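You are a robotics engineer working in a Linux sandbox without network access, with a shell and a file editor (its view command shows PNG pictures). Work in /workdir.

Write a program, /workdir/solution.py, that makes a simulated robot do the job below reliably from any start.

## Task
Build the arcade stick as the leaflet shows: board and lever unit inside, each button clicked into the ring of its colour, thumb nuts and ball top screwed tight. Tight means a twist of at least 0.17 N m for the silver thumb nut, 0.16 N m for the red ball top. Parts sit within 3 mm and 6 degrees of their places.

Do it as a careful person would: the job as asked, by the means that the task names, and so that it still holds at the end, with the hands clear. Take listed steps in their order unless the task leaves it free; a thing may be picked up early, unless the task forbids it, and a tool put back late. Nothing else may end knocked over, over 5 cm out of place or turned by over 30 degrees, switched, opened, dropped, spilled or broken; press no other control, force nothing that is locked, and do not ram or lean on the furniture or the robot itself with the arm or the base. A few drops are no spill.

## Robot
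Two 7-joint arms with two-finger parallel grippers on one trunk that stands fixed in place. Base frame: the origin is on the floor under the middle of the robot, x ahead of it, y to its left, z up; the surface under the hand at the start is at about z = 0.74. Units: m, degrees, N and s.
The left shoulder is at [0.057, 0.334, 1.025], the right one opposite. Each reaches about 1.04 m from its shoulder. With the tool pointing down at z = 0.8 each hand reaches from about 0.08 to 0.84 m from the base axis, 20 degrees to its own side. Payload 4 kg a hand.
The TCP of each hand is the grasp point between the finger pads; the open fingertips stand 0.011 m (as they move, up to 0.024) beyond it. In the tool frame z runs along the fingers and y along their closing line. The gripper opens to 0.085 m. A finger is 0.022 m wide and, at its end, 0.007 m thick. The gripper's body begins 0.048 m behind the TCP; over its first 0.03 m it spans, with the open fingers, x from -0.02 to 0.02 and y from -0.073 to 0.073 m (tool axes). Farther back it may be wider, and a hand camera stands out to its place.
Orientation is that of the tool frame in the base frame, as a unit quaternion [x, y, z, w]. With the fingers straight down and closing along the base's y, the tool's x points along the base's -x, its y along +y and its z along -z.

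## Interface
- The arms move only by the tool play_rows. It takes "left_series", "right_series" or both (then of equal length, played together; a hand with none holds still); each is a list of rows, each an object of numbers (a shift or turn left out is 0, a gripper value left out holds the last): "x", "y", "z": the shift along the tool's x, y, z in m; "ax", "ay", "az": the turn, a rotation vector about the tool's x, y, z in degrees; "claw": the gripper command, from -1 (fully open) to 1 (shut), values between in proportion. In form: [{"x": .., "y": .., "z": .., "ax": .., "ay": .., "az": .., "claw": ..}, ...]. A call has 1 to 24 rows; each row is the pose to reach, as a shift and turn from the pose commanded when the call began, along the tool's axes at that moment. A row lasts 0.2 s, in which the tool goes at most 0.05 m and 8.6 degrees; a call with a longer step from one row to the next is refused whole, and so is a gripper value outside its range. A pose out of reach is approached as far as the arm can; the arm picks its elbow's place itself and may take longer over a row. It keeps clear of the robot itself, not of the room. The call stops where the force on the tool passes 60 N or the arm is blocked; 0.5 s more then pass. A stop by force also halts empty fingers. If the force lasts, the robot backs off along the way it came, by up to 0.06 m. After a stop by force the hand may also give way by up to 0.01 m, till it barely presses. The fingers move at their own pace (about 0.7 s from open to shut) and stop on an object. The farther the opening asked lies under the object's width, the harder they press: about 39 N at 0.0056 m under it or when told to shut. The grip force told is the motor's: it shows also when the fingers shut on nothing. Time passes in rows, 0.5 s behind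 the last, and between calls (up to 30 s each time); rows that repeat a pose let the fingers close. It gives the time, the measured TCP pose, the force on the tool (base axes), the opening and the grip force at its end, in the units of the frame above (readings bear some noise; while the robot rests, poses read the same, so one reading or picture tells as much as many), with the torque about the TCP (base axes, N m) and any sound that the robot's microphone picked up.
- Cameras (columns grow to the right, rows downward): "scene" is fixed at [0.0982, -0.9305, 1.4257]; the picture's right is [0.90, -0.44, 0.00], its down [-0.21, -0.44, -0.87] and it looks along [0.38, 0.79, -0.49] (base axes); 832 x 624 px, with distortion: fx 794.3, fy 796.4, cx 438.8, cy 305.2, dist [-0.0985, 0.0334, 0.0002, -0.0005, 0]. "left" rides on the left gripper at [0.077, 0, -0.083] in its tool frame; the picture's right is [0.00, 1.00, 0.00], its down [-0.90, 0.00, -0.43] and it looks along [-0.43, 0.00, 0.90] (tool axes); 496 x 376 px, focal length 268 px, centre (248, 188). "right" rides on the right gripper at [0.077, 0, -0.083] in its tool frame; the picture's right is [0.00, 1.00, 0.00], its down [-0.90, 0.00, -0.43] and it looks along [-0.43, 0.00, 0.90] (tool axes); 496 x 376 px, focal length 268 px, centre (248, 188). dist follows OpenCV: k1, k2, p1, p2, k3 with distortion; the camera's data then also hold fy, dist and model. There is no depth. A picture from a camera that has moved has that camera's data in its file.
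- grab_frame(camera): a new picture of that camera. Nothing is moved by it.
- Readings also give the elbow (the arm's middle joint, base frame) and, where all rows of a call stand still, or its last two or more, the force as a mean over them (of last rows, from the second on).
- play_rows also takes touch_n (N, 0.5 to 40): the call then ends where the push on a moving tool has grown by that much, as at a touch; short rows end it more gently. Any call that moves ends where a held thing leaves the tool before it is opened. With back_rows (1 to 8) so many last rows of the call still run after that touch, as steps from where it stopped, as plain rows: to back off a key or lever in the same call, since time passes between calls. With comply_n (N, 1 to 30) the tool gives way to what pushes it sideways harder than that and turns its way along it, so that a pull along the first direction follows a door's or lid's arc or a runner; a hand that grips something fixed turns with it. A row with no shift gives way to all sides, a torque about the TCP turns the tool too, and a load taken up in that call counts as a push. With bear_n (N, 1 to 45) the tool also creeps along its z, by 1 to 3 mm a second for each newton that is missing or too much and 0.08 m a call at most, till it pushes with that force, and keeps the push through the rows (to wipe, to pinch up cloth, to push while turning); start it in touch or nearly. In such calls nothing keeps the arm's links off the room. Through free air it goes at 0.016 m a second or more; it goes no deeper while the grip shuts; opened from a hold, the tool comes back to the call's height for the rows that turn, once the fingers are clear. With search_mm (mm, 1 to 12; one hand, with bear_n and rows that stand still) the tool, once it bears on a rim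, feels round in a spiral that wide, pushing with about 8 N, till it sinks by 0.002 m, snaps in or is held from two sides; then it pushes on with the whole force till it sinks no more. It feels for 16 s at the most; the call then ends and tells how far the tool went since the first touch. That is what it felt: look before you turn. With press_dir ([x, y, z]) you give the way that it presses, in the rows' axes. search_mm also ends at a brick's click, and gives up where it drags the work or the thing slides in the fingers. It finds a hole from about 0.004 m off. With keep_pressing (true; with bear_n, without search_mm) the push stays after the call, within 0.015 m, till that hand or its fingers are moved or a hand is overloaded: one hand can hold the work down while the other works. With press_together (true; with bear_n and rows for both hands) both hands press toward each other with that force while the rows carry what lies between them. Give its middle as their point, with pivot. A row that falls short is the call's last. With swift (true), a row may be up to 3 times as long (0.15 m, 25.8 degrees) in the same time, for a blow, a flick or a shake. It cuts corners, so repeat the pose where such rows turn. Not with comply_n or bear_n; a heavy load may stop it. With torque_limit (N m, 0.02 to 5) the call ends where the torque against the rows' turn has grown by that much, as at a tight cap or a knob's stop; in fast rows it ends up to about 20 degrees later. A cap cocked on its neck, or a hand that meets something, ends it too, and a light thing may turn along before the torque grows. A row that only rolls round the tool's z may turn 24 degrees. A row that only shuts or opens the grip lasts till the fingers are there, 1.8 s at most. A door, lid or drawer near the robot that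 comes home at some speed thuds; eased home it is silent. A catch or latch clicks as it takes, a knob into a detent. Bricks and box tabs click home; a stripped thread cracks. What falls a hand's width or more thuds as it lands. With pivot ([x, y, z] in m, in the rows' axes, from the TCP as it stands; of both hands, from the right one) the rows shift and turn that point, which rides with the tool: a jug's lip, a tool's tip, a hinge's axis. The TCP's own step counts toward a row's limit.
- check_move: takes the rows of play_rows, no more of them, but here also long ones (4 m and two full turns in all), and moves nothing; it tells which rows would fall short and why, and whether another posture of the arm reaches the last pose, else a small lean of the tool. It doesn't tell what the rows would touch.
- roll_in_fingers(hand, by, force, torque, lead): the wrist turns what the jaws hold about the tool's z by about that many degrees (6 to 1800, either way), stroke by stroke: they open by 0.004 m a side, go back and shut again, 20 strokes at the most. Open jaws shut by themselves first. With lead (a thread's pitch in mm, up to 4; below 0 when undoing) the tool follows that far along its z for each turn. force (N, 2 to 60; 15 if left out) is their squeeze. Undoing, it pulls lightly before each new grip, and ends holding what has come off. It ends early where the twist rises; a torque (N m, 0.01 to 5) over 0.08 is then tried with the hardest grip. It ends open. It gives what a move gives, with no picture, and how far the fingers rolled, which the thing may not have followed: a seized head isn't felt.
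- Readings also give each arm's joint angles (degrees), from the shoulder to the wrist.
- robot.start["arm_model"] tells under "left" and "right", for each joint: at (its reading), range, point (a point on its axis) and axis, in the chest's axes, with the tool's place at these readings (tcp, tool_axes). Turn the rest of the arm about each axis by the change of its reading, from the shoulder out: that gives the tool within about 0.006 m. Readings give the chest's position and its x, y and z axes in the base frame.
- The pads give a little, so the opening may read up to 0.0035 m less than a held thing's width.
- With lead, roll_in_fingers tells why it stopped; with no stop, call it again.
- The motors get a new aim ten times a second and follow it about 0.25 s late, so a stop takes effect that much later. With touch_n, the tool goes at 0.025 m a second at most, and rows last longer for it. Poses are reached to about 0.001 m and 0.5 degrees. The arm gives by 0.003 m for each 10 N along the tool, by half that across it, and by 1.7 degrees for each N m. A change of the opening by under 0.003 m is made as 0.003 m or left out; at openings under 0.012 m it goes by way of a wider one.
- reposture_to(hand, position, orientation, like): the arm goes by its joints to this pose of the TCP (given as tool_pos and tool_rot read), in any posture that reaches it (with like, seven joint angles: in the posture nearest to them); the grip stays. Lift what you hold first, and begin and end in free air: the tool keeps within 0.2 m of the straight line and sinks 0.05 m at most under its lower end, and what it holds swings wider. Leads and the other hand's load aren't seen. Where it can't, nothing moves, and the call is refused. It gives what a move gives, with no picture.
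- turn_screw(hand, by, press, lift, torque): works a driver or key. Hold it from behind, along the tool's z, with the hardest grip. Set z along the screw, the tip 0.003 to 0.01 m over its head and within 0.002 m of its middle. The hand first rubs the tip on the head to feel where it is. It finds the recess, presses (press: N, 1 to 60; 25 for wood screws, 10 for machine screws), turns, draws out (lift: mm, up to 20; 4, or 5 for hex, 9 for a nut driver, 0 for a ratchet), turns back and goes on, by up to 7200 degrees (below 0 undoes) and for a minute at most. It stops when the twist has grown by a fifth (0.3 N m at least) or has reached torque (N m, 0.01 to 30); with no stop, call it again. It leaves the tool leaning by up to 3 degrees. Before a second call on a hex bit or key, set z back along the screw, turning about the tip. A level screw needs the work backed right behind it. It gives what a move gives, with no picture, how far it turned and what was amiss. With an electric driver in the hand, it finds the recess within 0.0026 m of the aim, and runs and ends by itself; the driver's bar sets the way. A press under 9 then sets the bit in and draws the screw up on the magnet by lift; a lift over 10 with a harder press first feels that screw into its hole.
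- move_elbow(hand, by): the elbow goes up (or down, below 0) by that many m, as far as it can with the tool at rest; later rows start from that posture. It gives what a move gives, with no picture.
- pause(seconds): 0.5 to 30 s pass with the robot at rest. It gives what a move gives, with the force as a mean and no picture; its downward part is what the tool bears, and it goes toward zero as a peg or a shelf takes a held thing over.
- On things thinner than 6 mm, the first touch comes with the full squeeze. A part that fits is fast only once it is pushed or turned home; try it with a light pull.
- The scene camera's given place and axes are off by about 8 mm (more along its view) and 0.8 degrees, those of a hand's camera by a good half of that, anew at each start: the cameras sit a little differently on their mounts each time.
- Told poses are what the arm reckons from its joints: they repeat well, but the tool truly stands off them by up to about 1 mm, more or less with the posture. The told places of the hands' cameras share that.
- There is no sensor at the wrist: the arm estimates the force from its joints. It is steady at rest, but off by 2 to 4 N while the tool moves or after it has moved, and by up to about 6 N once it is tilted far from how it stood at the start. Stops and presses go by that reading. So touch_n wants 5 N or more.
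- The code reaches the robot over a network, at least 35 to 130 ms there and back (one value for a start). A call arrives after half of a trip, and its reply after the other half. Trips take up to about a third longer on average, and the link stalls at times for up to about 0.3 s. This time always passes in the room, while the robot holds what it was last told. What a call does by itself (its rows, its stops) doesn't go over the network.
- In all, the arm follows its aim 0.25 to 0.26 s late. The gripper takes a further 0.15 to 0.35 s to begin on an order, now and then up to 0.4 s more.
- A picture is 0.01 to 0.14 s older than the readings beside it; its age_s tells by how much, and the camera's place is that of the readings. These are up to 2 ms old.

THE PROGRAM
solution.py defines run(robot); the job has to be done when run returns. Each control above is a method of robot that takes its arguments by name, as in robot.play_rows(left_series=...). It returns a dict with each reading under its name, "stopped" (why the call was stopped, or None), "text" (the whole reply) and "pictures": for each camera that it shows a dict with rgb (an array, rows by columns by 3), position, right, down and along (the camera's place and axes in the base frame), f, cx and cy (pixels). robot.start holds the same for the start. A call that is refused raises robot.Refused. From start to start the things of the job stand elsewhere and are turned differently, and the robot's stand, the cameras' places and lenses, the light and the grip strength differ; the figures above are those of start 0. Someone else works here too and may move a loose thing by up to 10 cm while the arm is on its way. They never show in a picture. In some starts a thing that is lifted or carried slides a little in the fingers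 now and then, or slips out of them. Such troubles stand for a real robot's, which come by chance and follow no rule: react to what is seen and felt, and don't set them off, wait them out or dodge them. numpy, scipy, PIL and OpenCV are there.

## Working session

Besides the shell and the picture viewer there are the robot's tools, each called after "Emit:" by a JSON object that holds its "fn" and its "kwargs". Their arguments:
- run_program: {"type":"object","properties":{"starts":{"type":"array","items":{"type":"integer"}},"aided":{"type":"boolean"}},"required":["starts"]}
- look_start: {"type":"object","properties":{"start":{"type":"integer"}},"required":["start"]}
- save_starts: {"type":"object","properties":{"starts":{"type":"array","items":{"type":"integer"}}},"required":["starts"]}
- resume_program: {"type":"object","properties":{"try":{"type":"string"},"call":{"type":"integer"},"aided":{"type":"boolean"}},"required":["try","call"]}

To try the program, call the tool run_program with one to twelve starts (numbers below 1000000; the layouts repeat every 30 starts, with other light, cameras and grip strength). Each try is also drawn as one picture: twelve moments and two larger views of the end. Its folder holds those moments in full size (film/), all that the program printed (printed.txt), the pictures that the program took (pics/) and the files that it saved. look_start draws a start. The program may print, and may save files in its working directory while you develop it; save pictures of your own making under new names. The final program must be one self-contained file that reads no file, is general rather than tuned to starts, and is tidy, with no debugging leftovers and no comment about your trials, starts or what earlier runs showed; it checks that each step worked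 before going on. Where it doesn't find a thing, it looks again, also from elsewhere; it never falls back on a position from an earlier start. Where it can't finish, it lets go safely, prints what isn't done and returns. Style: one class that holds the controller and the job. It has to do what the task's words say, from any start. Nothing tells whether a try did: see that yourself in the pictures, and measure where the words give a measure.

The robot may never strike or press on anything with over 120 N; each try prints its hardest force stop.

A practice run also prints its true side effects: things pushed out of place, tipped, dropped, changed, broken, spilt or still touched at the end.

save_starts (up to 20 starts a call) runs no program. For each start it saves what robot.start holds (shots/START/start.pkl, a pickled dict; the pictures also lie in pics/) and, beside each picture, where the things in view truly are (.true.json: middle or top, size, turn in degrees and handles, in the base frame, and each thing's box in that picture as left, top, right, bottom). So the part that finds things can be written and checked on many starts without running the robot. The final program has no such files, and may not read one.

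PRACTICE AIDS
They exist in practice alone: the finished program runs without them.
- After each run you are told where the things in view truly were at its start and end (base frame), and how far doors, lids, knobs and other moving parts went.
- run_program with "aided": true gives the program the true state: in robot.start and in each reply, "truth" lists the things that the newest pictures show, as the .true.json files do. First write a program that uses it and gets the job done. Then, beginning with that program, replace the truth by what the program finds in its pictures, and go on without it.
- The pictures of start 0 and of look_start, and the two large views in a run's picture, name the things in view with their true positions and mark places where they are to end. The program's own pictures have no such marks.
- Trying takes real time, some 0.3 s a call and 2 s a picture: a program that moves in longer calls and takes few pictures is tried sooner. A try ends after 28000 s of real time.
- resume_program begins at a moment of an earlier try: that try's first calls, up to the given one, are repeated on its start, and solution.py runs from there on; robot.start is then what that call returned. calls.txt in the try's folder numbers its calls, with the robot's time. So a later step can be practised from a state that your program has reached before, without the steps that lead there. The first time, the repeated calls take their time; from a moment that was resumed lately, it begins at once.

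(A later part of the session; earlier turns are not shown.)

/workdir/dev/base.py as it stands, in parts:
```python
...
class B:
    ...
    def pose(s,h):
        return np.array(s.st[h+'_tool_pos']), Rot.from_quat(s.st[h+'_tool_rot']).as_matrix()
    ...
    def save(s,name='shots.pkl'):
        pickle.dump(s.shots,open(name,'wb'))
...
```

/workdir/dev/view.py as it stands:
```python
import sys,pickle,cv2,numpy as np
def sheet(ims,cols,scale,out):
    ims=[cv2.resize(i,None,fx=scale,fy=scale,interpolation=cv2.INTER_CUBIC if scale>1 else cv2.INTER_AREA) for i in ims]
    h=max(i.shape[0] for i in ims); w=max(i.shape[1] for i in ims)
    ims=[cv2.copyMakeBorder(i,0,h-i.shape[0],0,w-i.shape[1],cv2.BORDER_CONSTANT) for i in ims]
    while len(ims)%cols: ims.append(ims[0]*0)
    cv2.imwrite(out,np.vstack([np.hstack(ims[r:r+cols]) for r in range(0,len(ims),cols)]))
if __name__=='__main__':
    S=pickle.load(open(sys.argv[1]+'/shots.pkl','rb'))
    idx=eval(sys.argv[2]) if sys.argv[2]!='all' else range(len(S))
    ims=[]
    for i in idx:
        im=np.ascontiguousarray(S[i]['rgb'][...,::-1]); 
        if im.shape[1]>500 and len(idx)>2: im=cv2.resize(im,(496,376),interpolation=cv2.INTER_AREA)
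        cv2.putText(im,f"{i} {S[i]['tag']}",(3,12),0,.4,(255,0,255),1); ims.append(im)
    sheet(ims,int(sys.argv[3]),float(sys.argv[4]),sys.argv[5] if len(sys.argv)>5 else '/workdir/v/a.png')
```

View /workdir/v/a.png

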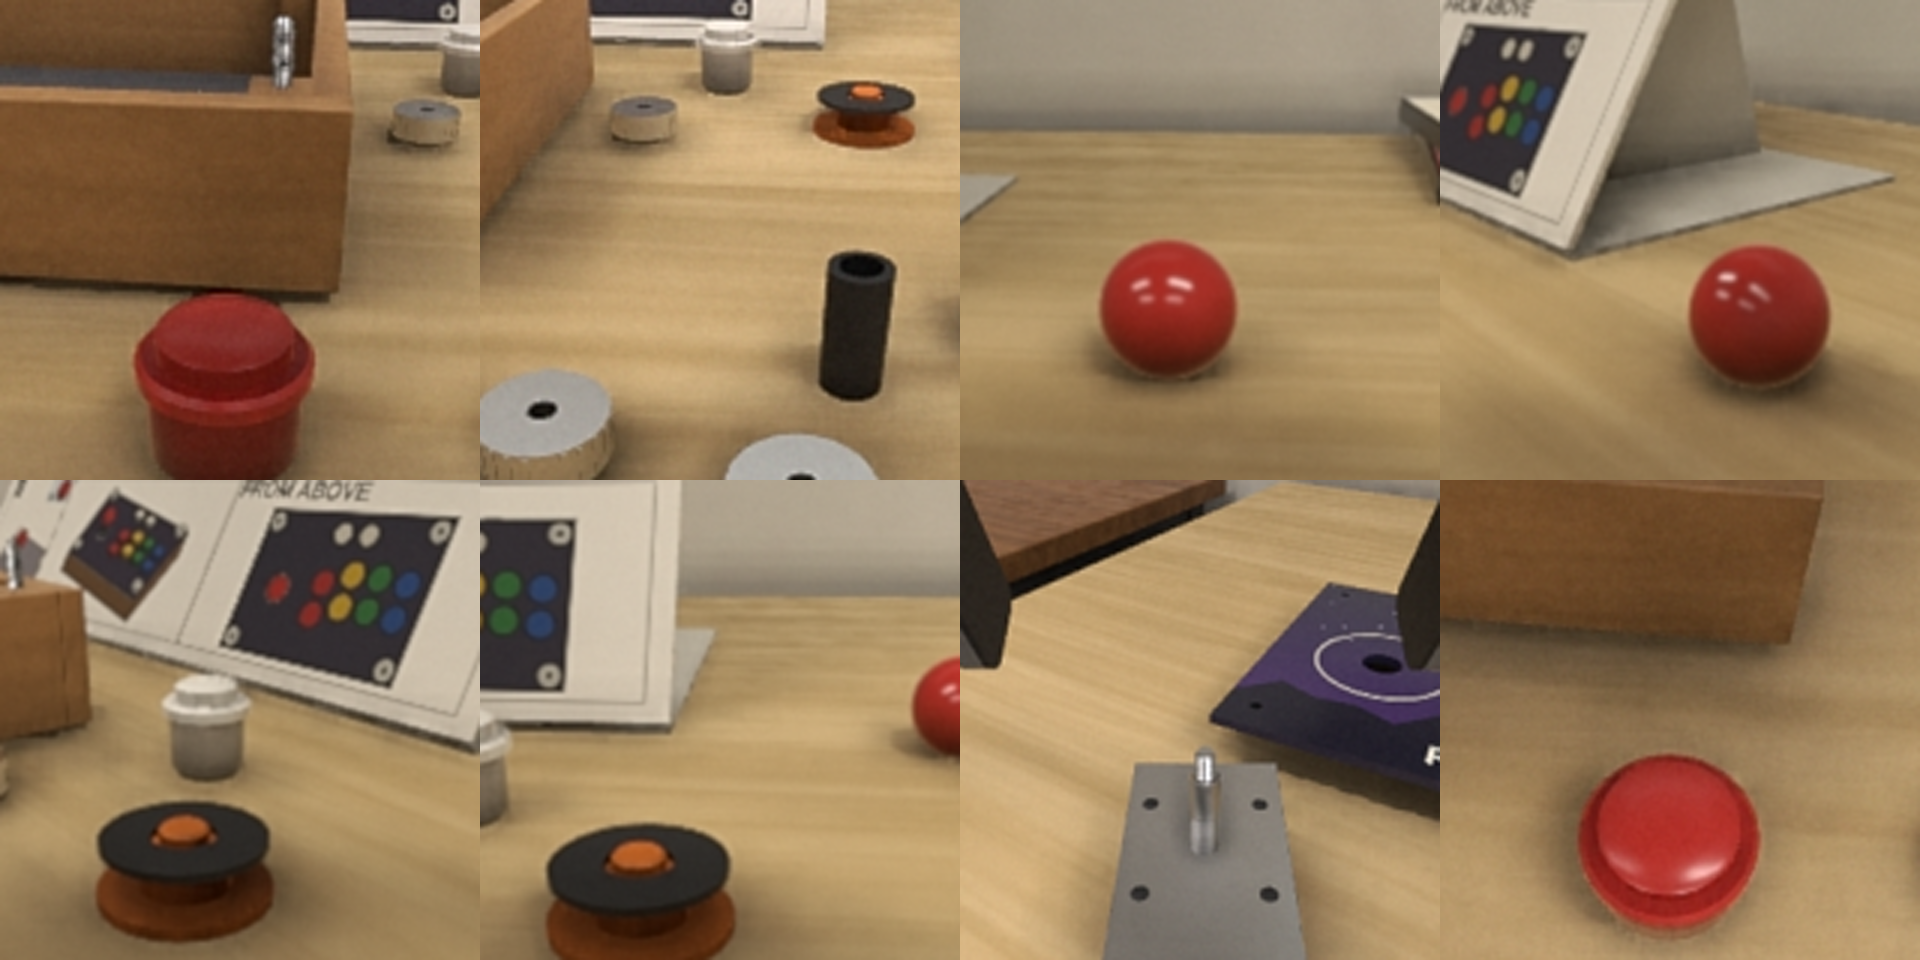

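View /workdir/v/b.png

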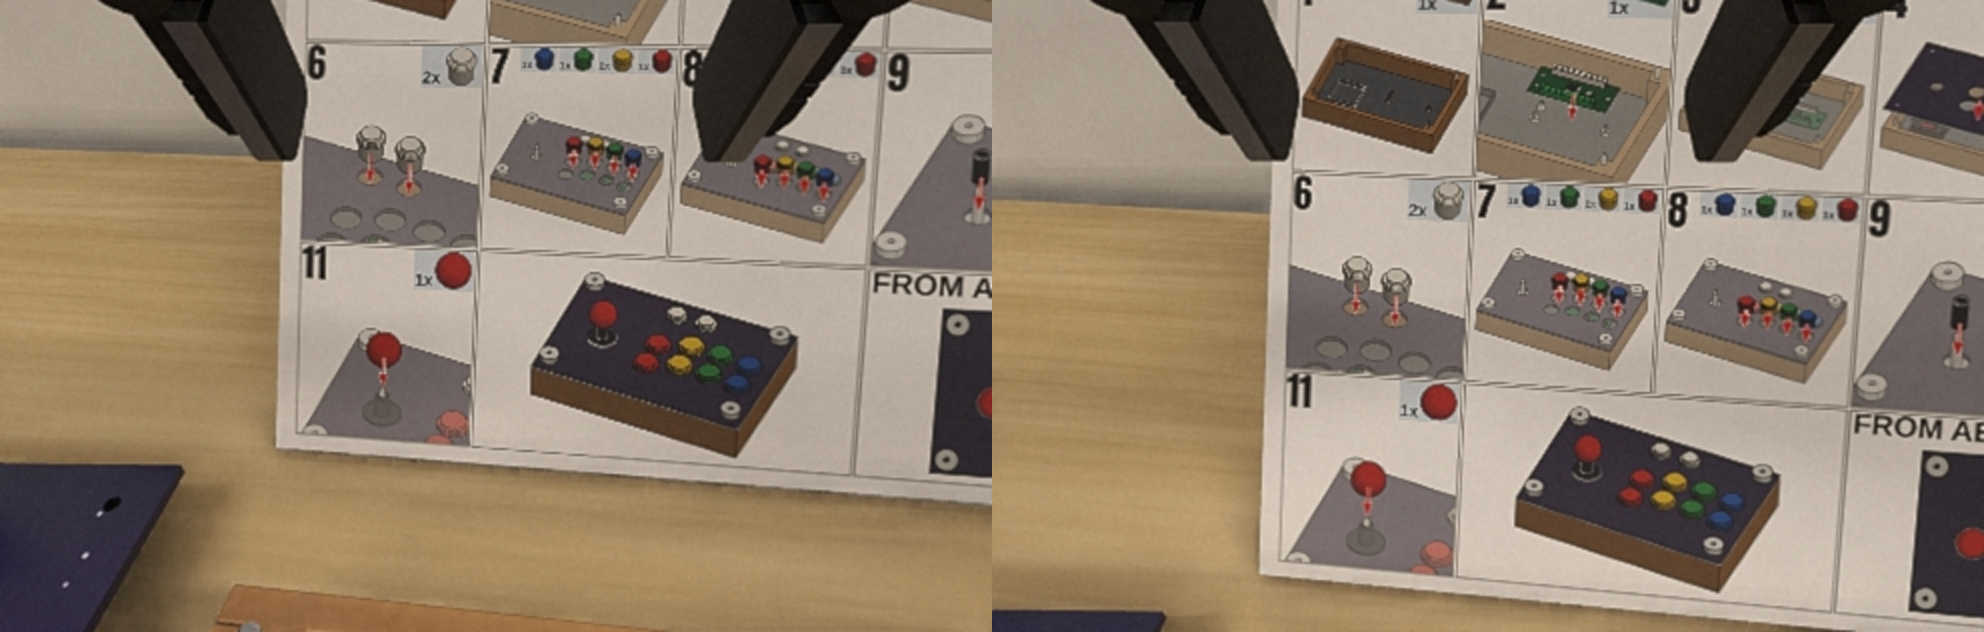

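```bash
cd /workdir; cat > dev/fit0.py <<'EOF'
import numpy as np, cv2, pickle
from scipy.spatial.transform import Rotation as Rot
class V:
    def __init__(s,pic,mount=None):
        s.pic=pic; s.rgb=pic['rgb']; s.im=cv2.GaussianBlur(s.rgb.astype(np.float32),(0,0),0.6)
        R=np.array([pic['right'],pic['down'],pic['along']]).T; u,_,vt=np.linalg.svd(R); s.R0=u@vt; s.p0=np.array(pic['position'])
        s.f=pic['f']; s.c=np.array([pic['cx'],pic['cy']]); s.set(np.zeros(6) if mount is None else mount)
        g=s.rgb.max(2); m=(cv2.GaussianBlur(g,(0,0),1.5)<0)
        M=np.zeros(g.shape,np.uint8)
        cv2.fillPoly(M,[np.array([(118,228),(152,228),(160,265),(118,360),(125,376),(0,376),(0,315),(60,290),(88,255)]),np.array([(378,228),(344,228),(336,265),(378,360),(371,376),(496,376),(496,315),(436,290),(408,255)])],1)
        s.hid=M>0
    def set(s,m,df=0):
        s.R=s.R0@Rot.from_rotvec(m[3:6]).as_matrix(); s.p=s.p0+s.R0@m[:3]; s.ff=s.f*(1+df)
    def px(s,P):
        q=(P-s.p)@s.R; return q[...,:2]/q[...,2:]*s.ff+s.c-0.5
    def at(s,uv,z):
        d=np.concatenate([(np.asarray(uv,float)+0.5-s.c)/s.ff,np.ones(np.shape(uv)[:-1]+(1,))],-1)@s.R.T
        return s.p+d*((z-s.p[2])/d[...,2:])
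    def rect(s,pose,z,w,h,res):
        x,y=np.meshgrid(np.arange(-w/2,w/2+1e-9,res),np.arange(h/2,-h/2-1e-9,-res))
        P=place(np.stack([x,y,0*x],-1),[pose[0],pose[1],z,pose[-1]]); uv=s.px(P).astype(np.float32)
        return cv2.remap(s.rgb,uv[...,0],uv[...,1],cv2.INTER_CUBIC)
def place(P,q):
    c,s=np.cos(q[3]),np.sin(q[3]); return P@np.array([[c,s,0],[-s,c,0],[0,0,1]])+np.array(q[:3])
def circle(x,y,z,r,n=24):
    a=np.arange(n)*2*np.pi/n; return np.stack([x+r*np.cos(a),y+r*np.sin(a),z+0*a,-np.sin(a),np.cos(a),0*a],1)
def line(a,b,n=12):
    a=np.array(a,float);b=np.array(b,float); t=(np.arange(n)+.5)/n; return np.hstack([a+(b-a)*t[:,None],np.tile((b-a)/np.linalg.norm(b-a),(n,1))])
def rectangle(x,y,z,w,h,n=12):
    c=[(x-w/2,y-h/2,z),(x+w/2,y-h/2,z),(x+w/2,y+h/2,z),(x-w/2,y+h/2,z)]
    return np.vstack([line(c[i],c[(i+1)%4],n) for i in range(4)])
def world(E,q): return np.hstack([place(E[:,:3],q),place(E[:,3:6],[0,0,0,q[3]]),E[:,6:]])
def find(v,E,rng,thr=4):
    uv=v.px(E[:,:3]); t=v.px(E[:,:3]+E[:,3:6]*1e-4)-uv; t/=np.linalg.norm(t,axis=1)[:,None]; n=np.stack([-t[:,1],t[:,0]],1)
    o=np.arange(-rng-1,rng+1.01,0.5); g=(uv[:,None]+n[:,None]*o[None,:,None]).astype(np.float32)
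    pr=cv2.remap(v.im,g[...,0],g[...,1],cv2.INTER_CUBIC,borderMode=cv2.BORDER_REPLICATE)
    d=pr[:,2:]-pr[:,:-2]; m=np.linalg.norm(d,axis=2)
    if E.shape[1]>6:
        pol=E[:,6:7]; m=np.where(pol==0,m,m*(d.sum(2)*pol>0))
    k=np.argmax(m[:,1:-1],1)+1; i=np.arange(len(k)); a,b,c=m[i,k-1],m[i,k],m[i,k+1]
    off=o[1:-1][k]+0.25*(a-c)/np.minimum(a-2*b+c,-1e-6)
    H,W=v.hid.shape; ins=(uv[:,0]>3)&(uv[:,0]<W-4)&(uv[:,1]>3)&(uv[:,1]<H-4)
    ok=ins&(b>thr)&(b>=a)&(b>=c); ok[ins]&=~v.hid[uv[ins,1].astype(int),uv[ins,0].astype(int)]
    return uv+n*off[:,None],n,ok
def fit(views,fun,x,ranges=(4,3,2,1.5,1.5),prior=None,verbose=True):
    """fun(x,i) sets view i and returns world edges"""
    x=np.array(x,float); x0=x.copy()
    for rng in ranges:
        F=[find(v,fun(x,i),rng) for i,v in enumerate(views)]
        def res(x):
            out=[]
            for i,v in enumerate(views):
                E=fun(x,i); out.append(((v.px(E[:,:3])-F[i][0])*F[i][1]).sum(1)[F[i][2]])
            return np.concatenate(out)
        r=res(x); J=np.stack([(res(x+1e-6*e)-r)/1e-6 for e in np.eye(len(x))],1); dx=np.zeros(len(x))
        for it in range(10):
            rr=r+J@dx; w=1/(1+(rr/(0.2*rng))**2)
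            A=J.T@(J*w[:,None]); b=-J.T@(w*r)
            if prior is not None: A=A+np.diag(1/np.array(prior)**2); b=b-(x-x0)/np.array(prior)**2
            dx=np.linalg.solve(A+1e-6*np.eye(len(x)),b)
        x=x+dx
    r=res(x)
    if verbose: print('n',len(r),'mad',np.median(abs(r)).round(3))
    return x
def draw(v,E,sc=2):
    im=cv2.resize(v.rgb[...,::-1],None,fx=sc,fy=sc,interpolation=cv2.INTER_CUBIC)
    for u in v.px(E[:,:3]):
        if abs(u).max()<2000: cv2.circle(im,(int(round((u[0]+.5)*sc-.5)),int(round((u[1]+.5)*sc-.5))),1,(255,255,0),-1)
    return im
EOF
python3 - <<'EOF'
import sys; sys.path.insert(0,'dev')
from fit0 import *
from view import sheet
S=pickle.load(open('runs/005_start0/shots.pkl','rb'))
ims=[V(S[i]).rect([0.732,0.568,-np.pi/2],0.767,0.32,0.22,0.0004)[...,::-1] for i in (0,3)]
sheet(ims,2,1,'v/a.png')
EOF
```

```text
(no output)
```

View /workdir/v/a.png

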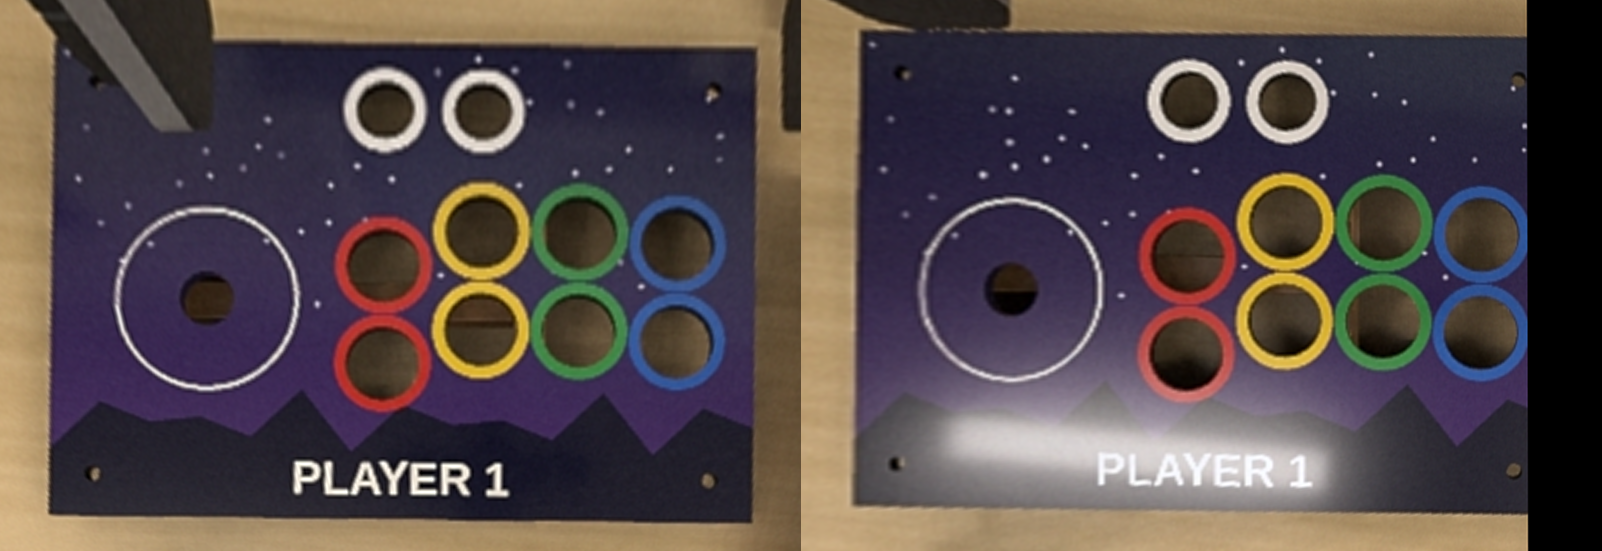

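```bash
cd /workdir; cat > dev/m1.py <<'EOF'
import sys; sys.path.insert(0,'dev')
from fit0 import *
from view import sheet
np.set_printoptions(precision=2,suppress=True,linewidth=160)
S=pickle.load(open('runs/005_start0/shots.pkl','rb'))
vs=[V(S[i]) for i in range(7)]
H=np.array([(-8,6),(-8,-33),(31,20),(31,-19),(70,20),(70,-19),(109,16),(109,-23),(-8,69),(31,69)])*1e-3
def pol(E,p): return np.hstack([E,np.full((len(E),1),p)])
def model(H,r,extra=None):
    E=[pol(circle(*h,0,r[0] if i<8 else r[2]),1) for i,h in enumerate(H)]+[pol(circle(*h,0,r[1] if i<8 else r[3]),-1) for i,h in enumerate(H)]
    return np.vstack(E)
r0=np.array([19.5,15.2,16.5,12.2])*1e-3
# per view coarse pose by ring colour centroid
def coarse(v):
    im=v.rect([0.732,0.568,-np.pi/2],0.767,0.32,0.22,0.0004).astype(float)
    m=((im[...,0]>150)&(im[...,1]>120)&(im[...,2]<80)); ys,xs=np.nonzero(m[130:420,380:600]); 
    dx=(xs.mean()+380-400)*0.0004-0.031; dy=-(ys.mean()+130-275)*0.0004-0.0005
    return np.array([0.732+dy,0.568-dx,0.767,-np.pi/2])
best=None
obs=[]
for sgn in (1,):
  for v in vs:
    q=coarse(v)
    E=model(H,r0); 
    # decide polarity sign
    q=fit([v],lambda x,i: world(np.vstack([pol(circle(*h,0,0.0195 if k<8 else .0165),-1) for k,h in enumerate(H)]),x),q,ranges=(5,4,3,2),prior=[.1,.1,.01,.1],verbose=False)
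    q=fit([v],lambda x,i: world(E*np.array([1,1,1,1,1,1,-1]),x),q,ranges=(2,2,1.5))
    print(q[:3]*1000,np.degrees(q[3])); obs.append(v.px(place(np.c_[H,0*H[:,0]],q)))
from scipy.optimize import least_squares
def f(x):
    o=[]
    for v,u in zip(vs,obs):
        v.set(x[:6]); o.append((v.px(place(np.c_[H,0*H[:,0]],x[6:10]))-u).ravel())
    return np.concatenate(o+[[(x[8]-0.767)*1e4]])
x=least_squares(f,np.r_[np.zeros(6),0.732,0.568,0.767,-np.pi/2],x_scale=1e-3).x
print(x[:3]*1000,np.degrees(x[3:6]),x[6:9]*1000,np.degrees(x[9]),np.abs(f(x)).mean())
# free geometry with per-view offsets
def fun(y,i):
    vs[i].set(y[:6],y[34]); d=y[35+6*i:41+6*i]
    vs[i].p=vs[i].p+d[:3]; vs[i].R=Rot.from_rotvec(d[3:]).as_matrix()@vs[i].R
    E=model(y[10:30].reshape(10,2),y[30:34])*np.array([1,1,1,1,1,1,-1])
    E=np.vstack([E,pol(rectangle(0,0,0,.28,.19),0)[[k for k in range(48)]]])
    # only edges whose side faces are hidden
    Ew=world(E,y[6:10]); return Ew
y=np.r_[x,H.ravel(),r0,0,np.zeros(42)]
pr=np.r_[[1]*6,1,1,1e-5,1,[1e-2]*24,1e-6,([3e-4]*3+[5e-4]*3)*7]*3
y=fit(vs,fun,y,ranges=(2,2,1.5,1.2),prior=pr)
print('mount',y[:3]*1000,np.degrees(y[3:6]),'pose',y[6:9]*1000,np.degrees(y[9])); print(y[10:30].reshape(10,2).T*1000,y[30:34]*1000,y[34]); print(y[35:].reshape(-1,6)*1000)
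np.save('dev/mount0.npy',y[:6])
EOF
python3 dev/m1.py
```

```text
n 480 mad 0.37
[729.81 566.54 766.7 ] -90.60611655079283
n 479 mad 0.363
[729.9  566.44 766.71] -90.65757887756995
n 471 mad 0.447
[731.44 564.85 766.9 ] -90.56874092357782
n 471 mad 0.426
[733.28 565.33 766.98] -90.55783562421655
n 389 mad 0.483
[733.39 565.55 766.88] -90.53404161523825
n 480 mad 0.407
[730.91 570.22 766.66] -90.60493743778261
n 468 mad 0.403
[729.75 568.46 766.73] -90.66100160152733
[1.42 1.93 0.85] [-0.07 -0.03  0.02] [732.16 567.75 767.  ] -90.62531608131657 0.12993186183885552
n 3467 mad 0.104
mount [1.51 1.51 2.15] [-0.14 -0.01 -0.35] pose [732.17 568.01 767.  ] -90.33490161696123
[[ -8.04  -8.02  30.94  30.94  70.05  70.03 109.15 109.14  -8.09  31.05]
 [  6.09 -32.93  20.08 -19.08  20.05 -19.09  16.03 -23.03  68.06  68.03]] [19.26 14.7  16.35 11.59] -4.272043882264842e-10
[[ 0.07  0.    0.04 -0.02 -0.06 -0.12]
 [-0.    0.08  0.01  0.01 -0.07  0.02]
 [-0.05  0.21  0.05  0.05  0.16  0.12]
 [ 0.09 -0.08 -0.15 -0.09 -0.04 -0.03]
 [ 0.06 -0.12  0.06 -0.03  0.02  0.05]
 [-0.06 -0.13  0.06 -0.12  0.02  0.01]
 [-0.11  0.04 -0.06 -0.03  0.1  -0.05]]
```

```bash
cd /workdir; python3 - <<'EOF'
import sys; sys.path.insert(0,'dev')
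from fit0 import *
from view import sheet
S=pickle.load(open('runs/005_start0/shots.pkl','rb')); S4=pickle.load(open('runs/004_start0/shots.pkl','rb'))
m=np.load('dev/mount0.npy')
q=[0.662,0.246,np.radians(-95)]
def g(im): return (255*(im/255.)**0.6).astype(np.uint8)
ims=[g(V(s,m).rect(q,0.79,0.32,0.22,0.0004)[...,::-1]) for s in (S[13],S[10])]
ims+=[g(V(s,m).rect([0.662+0.0,0.246+.01,np.radians(-95)],0.75,0.24,0.165,0.0003)[...,::-1]) for s in (S4[1],S[11])]
sheet(ims,2,1,'v/a.png')
EOF
```

```text
(no output)
```

View /workdir/v/a.png

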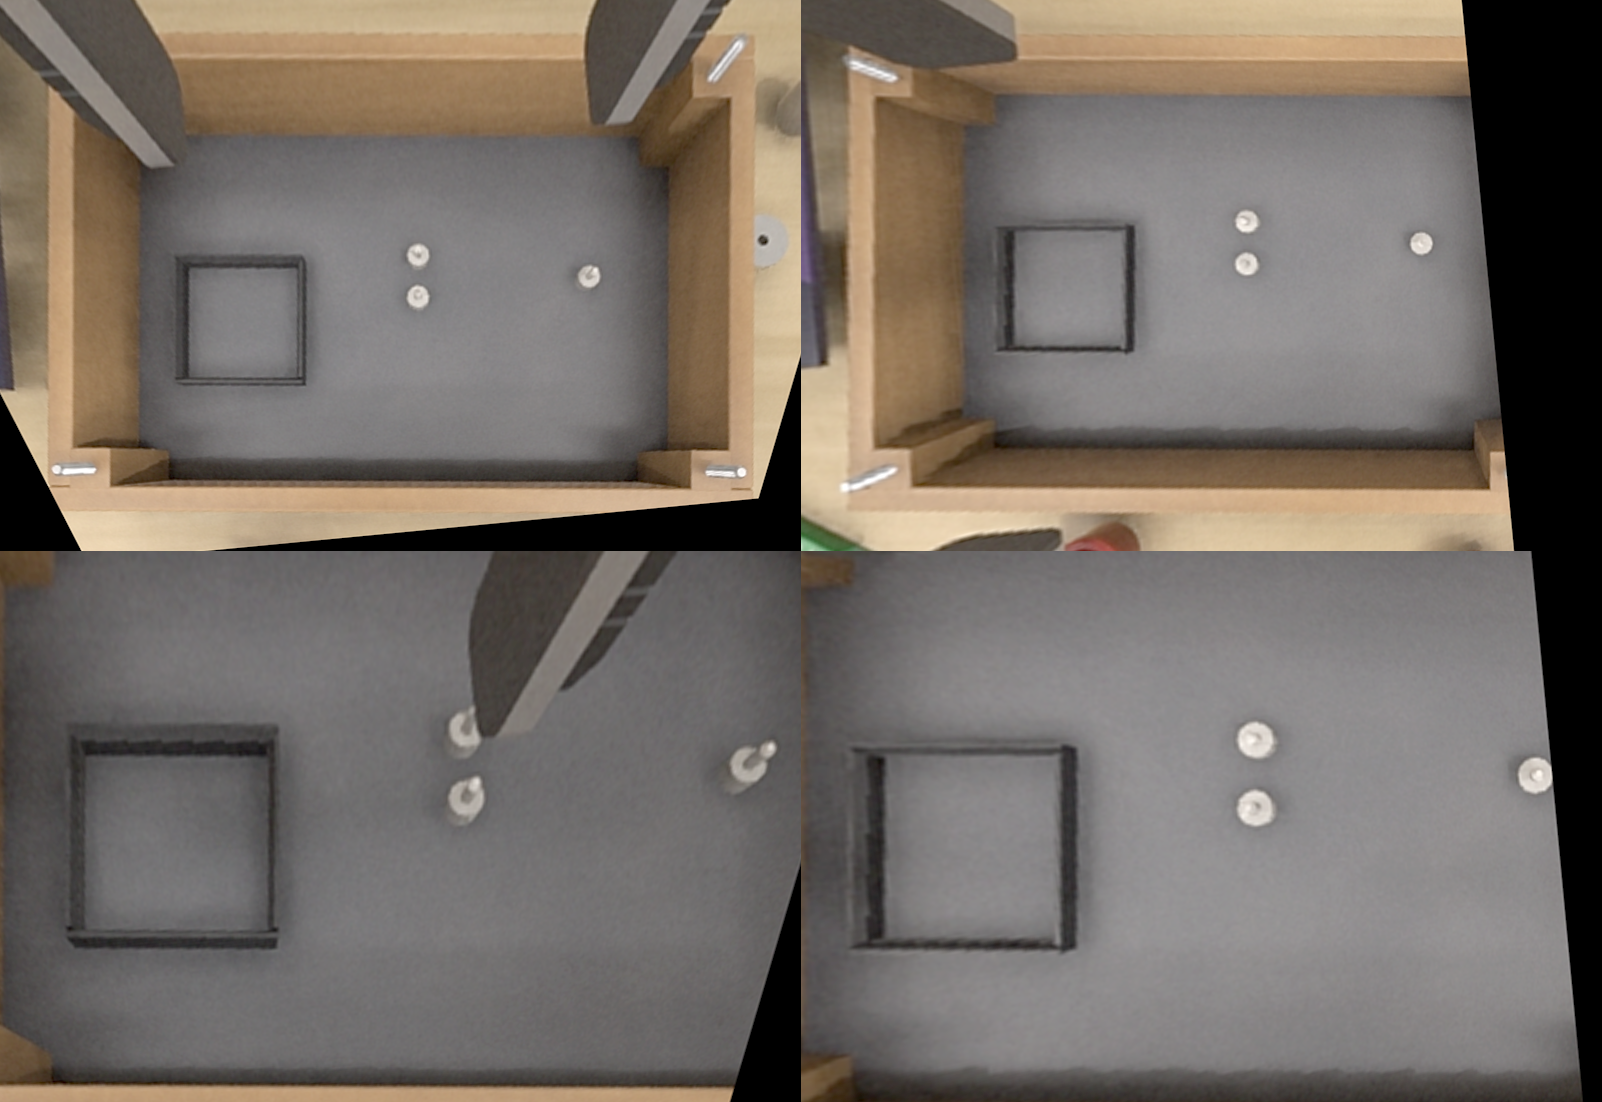

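```bash
cd /workdir; sed -i 's|s.im=cv2.GaussianBlur(s.rgb.astype(np.float32),(0,0),0.6)|s.im=cv2.GaussianBlur((255*(s.rgb/255.)**2.2).astype(np.float32),(0,0),0.6)|; s|def find(v,E,rng,thr=4)|def find(v,E,rng,thr=1.5)|' dev/fit0.py; python3 dev/m1.py | tail -11 | head -4; cat > dev/m2.py <<'EOF'
import sys; sys.path.insert(0,'dev')
from fit0 import *
from view import sheet
from scipy.optimize import least_squares
np.set_printoptions(precision=2,suppress=True,linewidth=160)
S=pickle.load(open('runs/005_start0/shots.pkl','rb')); S4=pickle.load(open('runs/004_start0/shots.pkl','rb'))
m=np.load('dev/mount0.npy')
vs=[V(s,m) for s in S[7:15]+S4[:3]]
def pol(E,p): return np.hstack([E,np.full((len(E),1),p)])
def hidden(v,Ew):
    # keep rim edges whose side face is turned away
    n=np.c_[Ew[:,4],-Ew[:,3],0*Ew[:,0]]; return ((v.p-Ew[:,:3])*n).sum(1)<0
q0=np.array([0.662,0.246,0.79,np.radians(-95)])
def fun(x,i):
    o=world(pol(rectangle(0,0,0,x[4],x[5]),0),q0); k=hidden(vs[i],o)
    inn=pol(rectangle(0,0,0,x[6],x[7]),0); k2=(np.abs(pol(rectangle(0,0,0,.262,.172),0)[:,:2])<[.11,.065]).any(1)
    return world(np.vstack([pol(rectangle(0,0,0,x[4],x[5]),0)[k],inn[k2]]),x[:4])
x=fit(vs,fun,np.r_[q0,.28,.19,.262,.172]); print(x*1000,np.degrees(x[3])); q=x[:4].copy(); q[2]=0.74
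def fun2(x,i): return world(np.vstack([pol(circle(x[2*k],x[2*k+1],x[6],x[7]),1) for k in range(3)]),q)
y=fit(vs,fun2,[.010,.029,.010,.009,.093,.019,.012,.0052],ranges=(4,3,3,2,2,1.5)); print('pegs',y*1000)
np.save('dev/case0.npy',q)
ims=[]
for v in (vs[9],vs[10],vs[5]):
    for P,sc in (((.010,.009,.014),8),((.093,.019,.014),8),((-.123,-.078,.058),5),((.123,-.078,.058),5)):
        u=v.px(place(np.array(P),q)); r=int(200/sc/1.2)
        if not(r<u[0]<496-r and r<u[1]<376-r): continue
        E=np.vstack([circle(P[0],P[1],z,rr,12) for z,rr in ([(y[6],y[7]),(.006,y[7]),(.018,.002),(.022,.0001)] if sc==8 else [(.05,.0025),(.068,.0025)])])
        im=draw(v,world(E,q),sc); c=((u+.5)*sc).astype(int); ims.append(im[c[1]-150:c[1]+150,c[0]-150:c[0]+150])
sheet(ims,5,1,'v/a.png')
EOF
python3 dev/m2.py
```

```text
n 3469 mad 0.097
mount [1.52 1.51 2.37] [-0.13 -0.02 -0.3 ] pose [732.17 568.08 767.  ] -90.38639772051506
[[ -7.96  -7.96  30.99  30.99  70.06  70.04 109.09 109.07  -8.    31.08]
 [  6.05 -32.95  20.04 -19.1   20.01 -19.09  15.97 -23.04  67.98  67.94]] [19.07 14.86 16.14 11.8 ] -1.983720783004467e-10
n 607 mad 0.204
[  662.25   245.33   791.52 -1662.77   279.5    189.98   260.49   170.43] -95.2698781595102
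n 520 mad 0.495
pegs [ 8.02 26.8   8.27  6.67 88.97 17.06 16.03  4.7 ]
```

View /workdir/v/a.png

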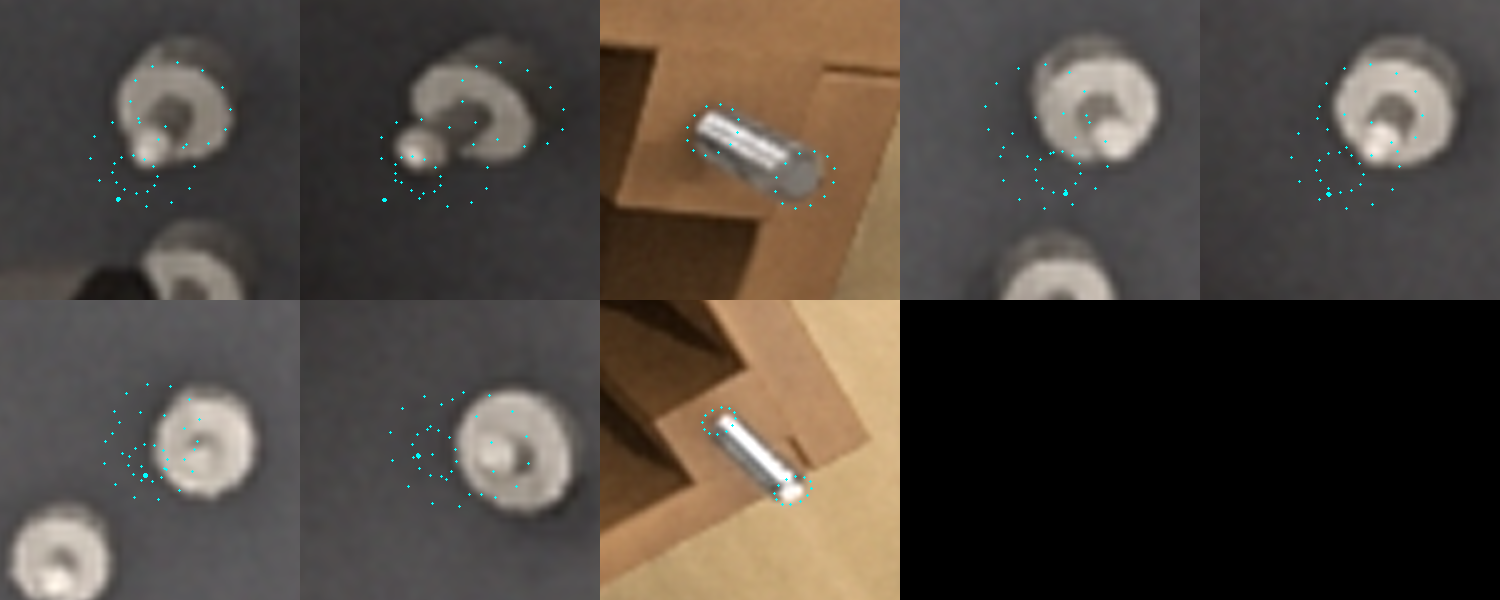

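```bash
cd /workdir; cat > dev/m3.py <<'EOF'
exec(open('dev/m2.py').read().split('def fun2')[0])
def fun2(x,i): return world(np.vstack([pol(circle(x[2*k],x[2*k+1],x[6],x[7]),1) for k in range(3)]),q)
for z in (.012,.014):
  y=fit(vs,fun2,[.008,.027,.008,.007,.092,.017,z,.005],ranges=(2,2,2,1.5,1.5,1)); print('pegs',y*1000)
def crop(v,P,E,sc,h=150):
    u=v.px(np.array(P)); r=int(h/sc)+1
    if not(r<u[0]<496-r and r<u[1]<376-r): return []
    im=draw(v,E,sc); c=((u+.5)*sc).astype(int); return [im[c[1]-h:c[1]+h,c[0]-h:c[0]+h]]
ims=[]
for v in (vs[9],vs[10]):
    for k in (1,2):
        P=(y[2*k],y[2*k+1]); E=np.vstack([circle(*P,z,rr,12) for z,rr in [(y[6],y[7]),(.006,y[7]),(y[6]+.008,.0019),(y[6]+.01,.0001)]])
        ims+=crop(v,place(np.array([*P,.016]),q),world(E,q),8)
for v in (vs[9],vs[5],vs[2],vs[8]):
    E=np.vstack([rectangle(-.078,-.007,z,w,w,8) for z,w in [(.016,.060),(.016,.054),(.006,.054)]])
    v.rgb=(255*(v.rgb/255.)**.6).astype(np.uint8); ims+=crop(v,place(np.array([-.078,-.007,.012]),q),world(E,q),2)
sheet(ims,4,1.3,'v/a.png')
ims=[V(S[i],m).rect([.542,.486,np.radians(58)],.7416,.12,.08,.0002)[...,::-1] for i in (16,17,19)]
ims+=[V(S[i],m).rect([.551,.667,np.radians(-63+90)],.782,.12,.08,.0002)[...,::-1] for i in (20,21,23)]
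sheet(ims,3,1,'v/b.png')
EOF
python3 dev/m3.py
```

```text
n 607 mad 0.204
[  662.25   245.33   791.52 -1662.77   279.5    189.98   260.49   170.43] -95.2698781595102
n 468 mad 0.403
pegs [ 7.71 26.85  7.75  6.92 89.22 16.99 16.    4.76]
n 464 mad 0.404
pegs [ 7.66 26.83  7.72  6.93 89.47 16.98 16.03  4.76]
```

View /workdir/v/a.png

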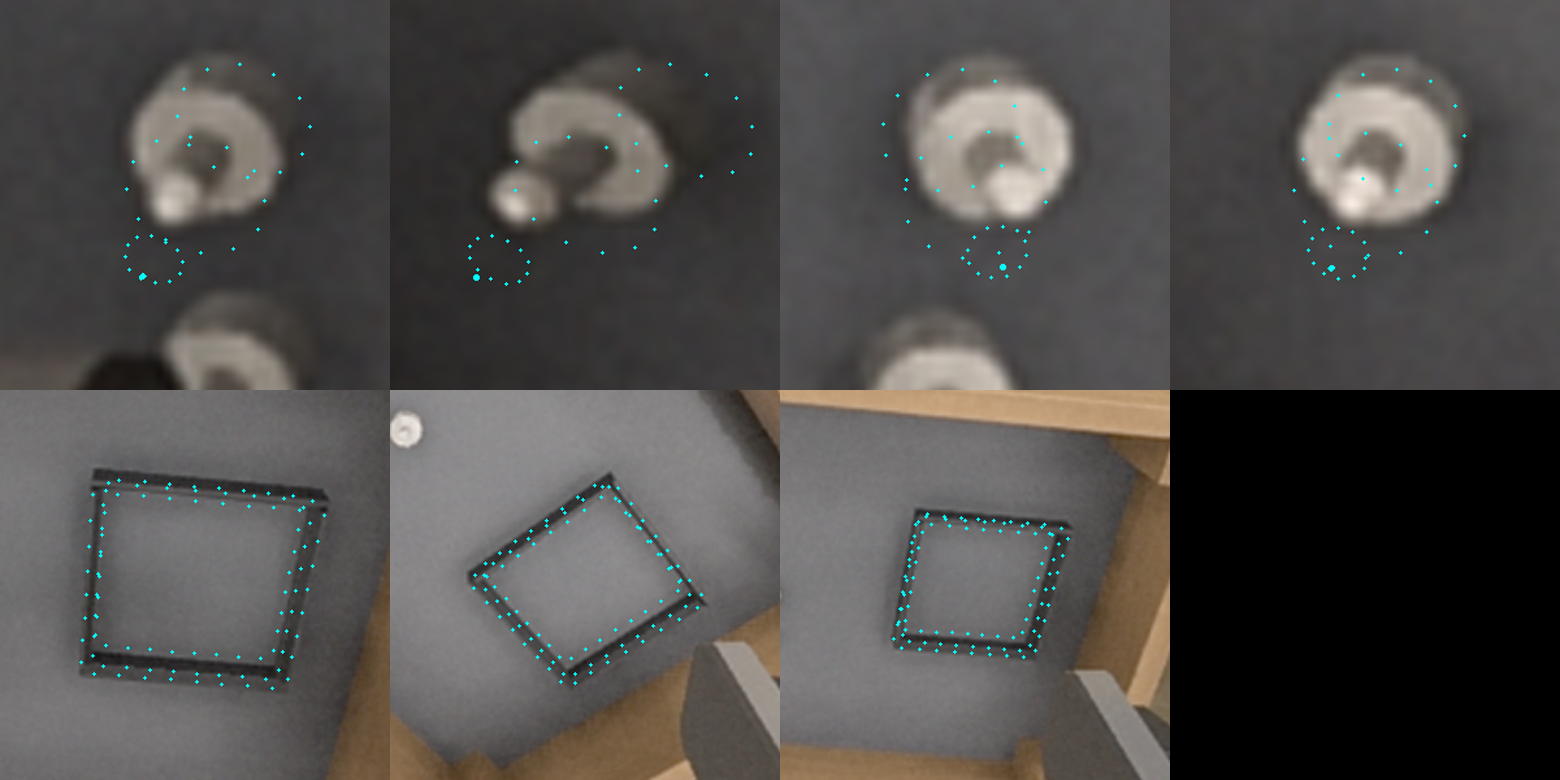

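View /workdir/v/b.png

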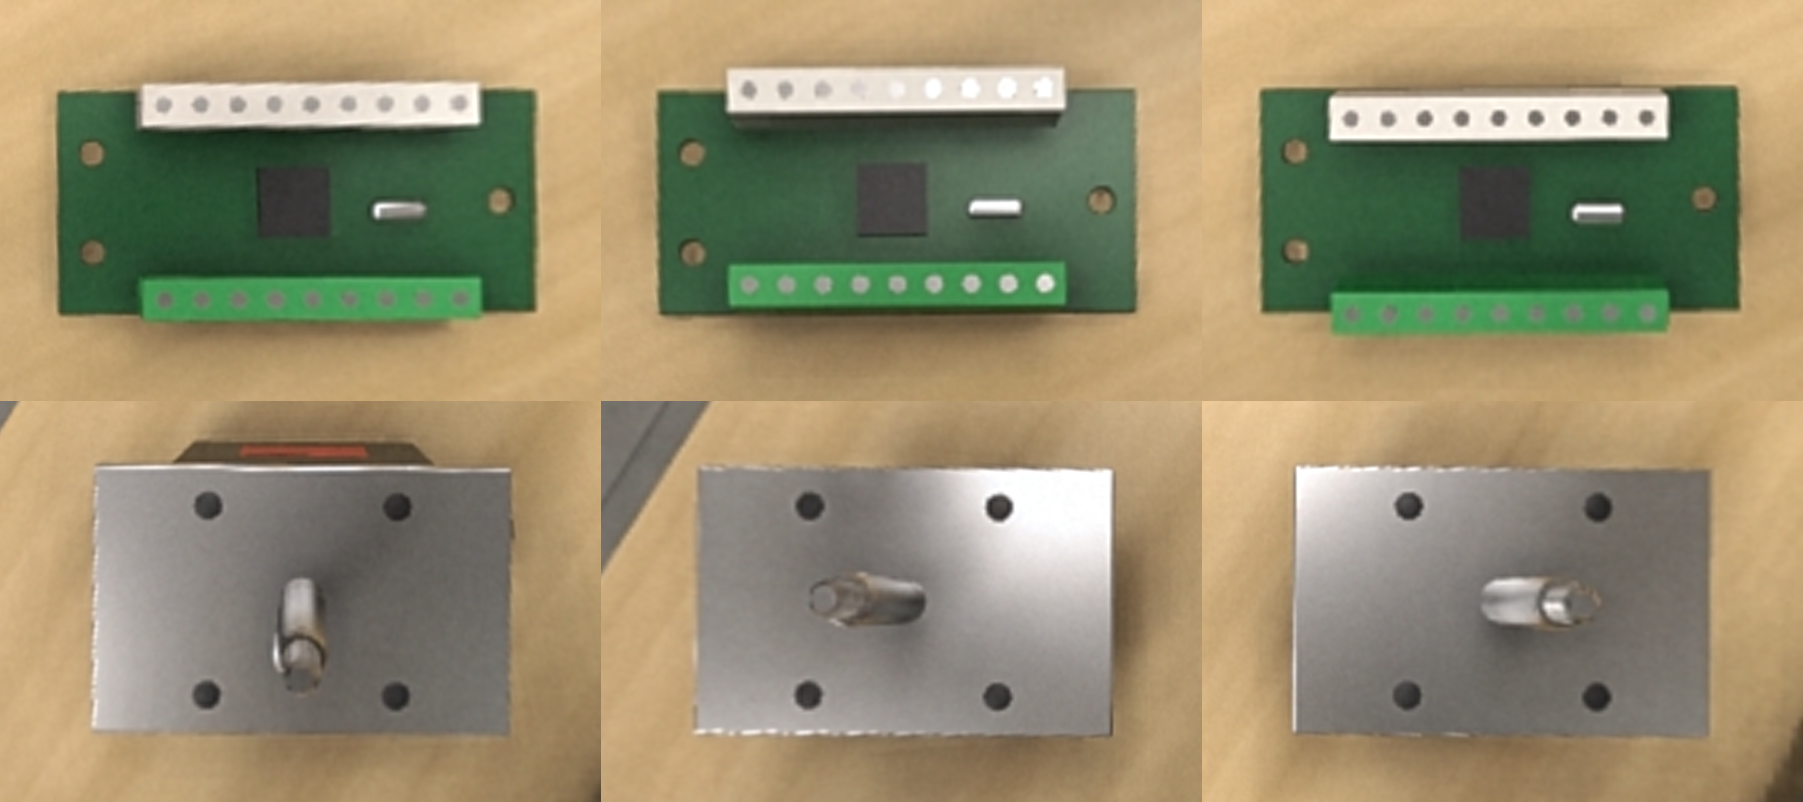

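```bash
cd /workdir; cat > dev/m4.py <<'EOF'
exec(open('dev/m2.py').read().split('def fun2')[0])
def fun2(x,i): return world(np.vstack([pol(circle(x[2*k],x[2*k+1],x[6],x[7]),-1) for k in range(3)]),q)
y=fit(vs,fun2,[.008,.027,.008,.007,.091,.017,.012,.005],ranges=(2,2,2,1.5,1.5,1)); print('pegs',y*1000)
def crop(v,P,E,sc,h=150):
    u=v.px(np.array(P)); r=int(h/sc)+1
    if not(r<u[0]<496-r and r<u[1]<376-r): return []
    im=draw(v,E,sc); c=((u+.5)*sc).astype(int); return [im[c[1]-h:c[1]+h,c[0]-h:c[0]+h]]
ims=[]
for v in (vs[9],):
    for k in (1,2):
        P=(y[2*k],y[2*k+1]); E=np.vstack([circle(*P,z,rr,12) for z,rr in [(y[6],y[7]),(.005,y[7]),(y[6]+.007,.0019),(y[6]+.009,.0001)]])
        ims+=crop(v,place(np.array([*P,.016]),q),world(E,q),8)
# socket: far inner edges (floor) and near inner edges (top)
def fun3(x,i):
    top=world(pol(rectangle(x[0],x[1],x[2],x[3],x[3]),0),q); bot=world(pol(rectangle(x[0],x[1],x[4],x[3],x[3]),0),q)
    k=hidden(vs[i],world(pol(rectangle(-.078,-.007,.01,.05,.05),0),q)); top[k]=bot[k]; top[:,6]=-1
    return top
y=fit(vs,fun3,[-.078,-.007,.014,.054,.005],ranges=(2,2,1.5,1.5,1)); print('socket',y*1000)
vb=[V(S[i],m) for i in range(15,20)]+[V(S4[8],m)]
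def fb(x,i): 
    E=[pol(circle(x[4],x[5],0,x[7],16),-1),pol(circle(x[4],-x[5],0,x[7],16),-1),pol(circle(x[6],0,0,x[7],16),-1)]
    E+=[pol(line((x[8]/2,-.02,0),(x[8]/2,.02,0)),1),pol(line((-x[8]/2,.02,0),(-x[8]/2,-.02,0)),1)]
    for s in(1,-1):
        E+=[pol(line((-.046*s,-x[9]/2*s,0),(-.036*s,-x[9]/2*s,0),4),1),pol(line((.036*s,-x[9]/2*s,0),(.046*s,-x[9]/2*s,0),4),1)]
    E+=[pol(rectangle(x[10],s*x[11],x[12],x[13],x[14]),-1) for s in (1,-1)]
    return world(np.vstack(E),x[:4])
y=fit(vb,fb,[.542,.486,.7416,np.radians(58),-.041,.010,.041,.0023,.096,.045,.002,.018,.009,.064,.008],ranges=(3,2,1.5,1.5,1)); print('board',y*1000,np.degrees(y[3]))
vl=[V(S[i],m) for i in range(20,25)]+[V(S4[9],m)]
def fl(x,i): return world(np.vstack([pol(circle(a*x[4],b*x[5],0,x[6],16),1) for a in(1,-1) for b in (1,-1)]+[pol(rectangle(0,0,x[9],x[7],x[8]),0)]),x[:4])
y=fit(vl,fl,[.551,.667,.783,np.radians(-63),.019,.019,.0027,.054,.084,0],ranges=(3,2,1.5,1.5,1)); print('lever',y*1000,np.degrees(y[3]))
ql=y[:4].copy(); ql[2]=.74
for v in (vl[4],):
    E=np.vstack([circle(0,0,z,r,12) for z,r in [(.043,.0045),(.070,.0045),(.08,.003)]]); ims+=crop(v,place(np.array([0,0,.06]),ql),world(E,ql),4)
vv=[V(S[i],m) for i in range(25,28)]
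def fbt(x,i): return pol(circle(x[0],x[1],x[2],x[3]),0)
ql=[.501,.143,.74,0]
for v in vv[1:]:
    E=np.vstack([circle(0,0,z,r,16) for z,r in [(.0,.015),(.0205,.0165),(.0235,.0165),(.029,.0125)]]); ims+=crop(v,place(np.array([0,0,.02]),ql),world(E,ql),4)
vn=[V(S[i],m) for i in range(28,31)]
y=fit(vn,lambda x,i:np.vstack([pol(circle(x[0],x[1],x[2],x[3]),0),pol(circle(x[0],x[1],x[2],x[4],16),1)]),[.498,.074,.753,.0125,.0025]); print('nut',y*1000)
ql=[y[0],y[1],.74,0]; E=np.vstack([circle(0,0,z,r,16) for z,r in [(.004,.0125),(.013,.0125)]]); ims+=crop(vn[0],place(np.array([0,0,.01]),ql),world(E,ql),4)
y=fit(vn,lambda x,i:np.vstack([pol(circle(x[0],x[1],x[2],x[3]),0),pol(circle(x[0],x[1],x[2],x[4],16),1)]),[.524,.012,.769,.007,.005],ranges=(2,2,1.5,1)); print('cover',y*1000)
sheet(ims,3,1.3,'v/a.png')
EOF
python3 dev/m4.py
```

```text
n 607 mad 0.204
[  662.25   245.33   791.52 -1662.77   279.5    189.98   260.49   170.43] -95.2698781595102
n 754 mad 0.114
pegs [ 6.89 24.17  6.92  4.17 88.89 14.17 15.01  4.97]
n 471 mad 0.161
socket [-78.06  -7.75  16.33  54.57   9.95]
n 988 mad 0.187
board [ 541.84  485.44  740.96 1018.14  -40.99   10.02   40.82    2.09   96.26   45.29    1.15   18.47    9.63   61.42    7.92] 58.33518776028138
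n 662 mad 0.196
lever [  551.28   667.06   781.19 -1108.18    19.02    19.02     2.81    53.43    83.33     0.2 ] -63.49403084144051
n 120 mad 0.2
nut [497.86  73.33 752.72  12.47   2.73]
n 107 mad 0.207
cover [523.95  12.38 768.63   7.     4.7 ]
```

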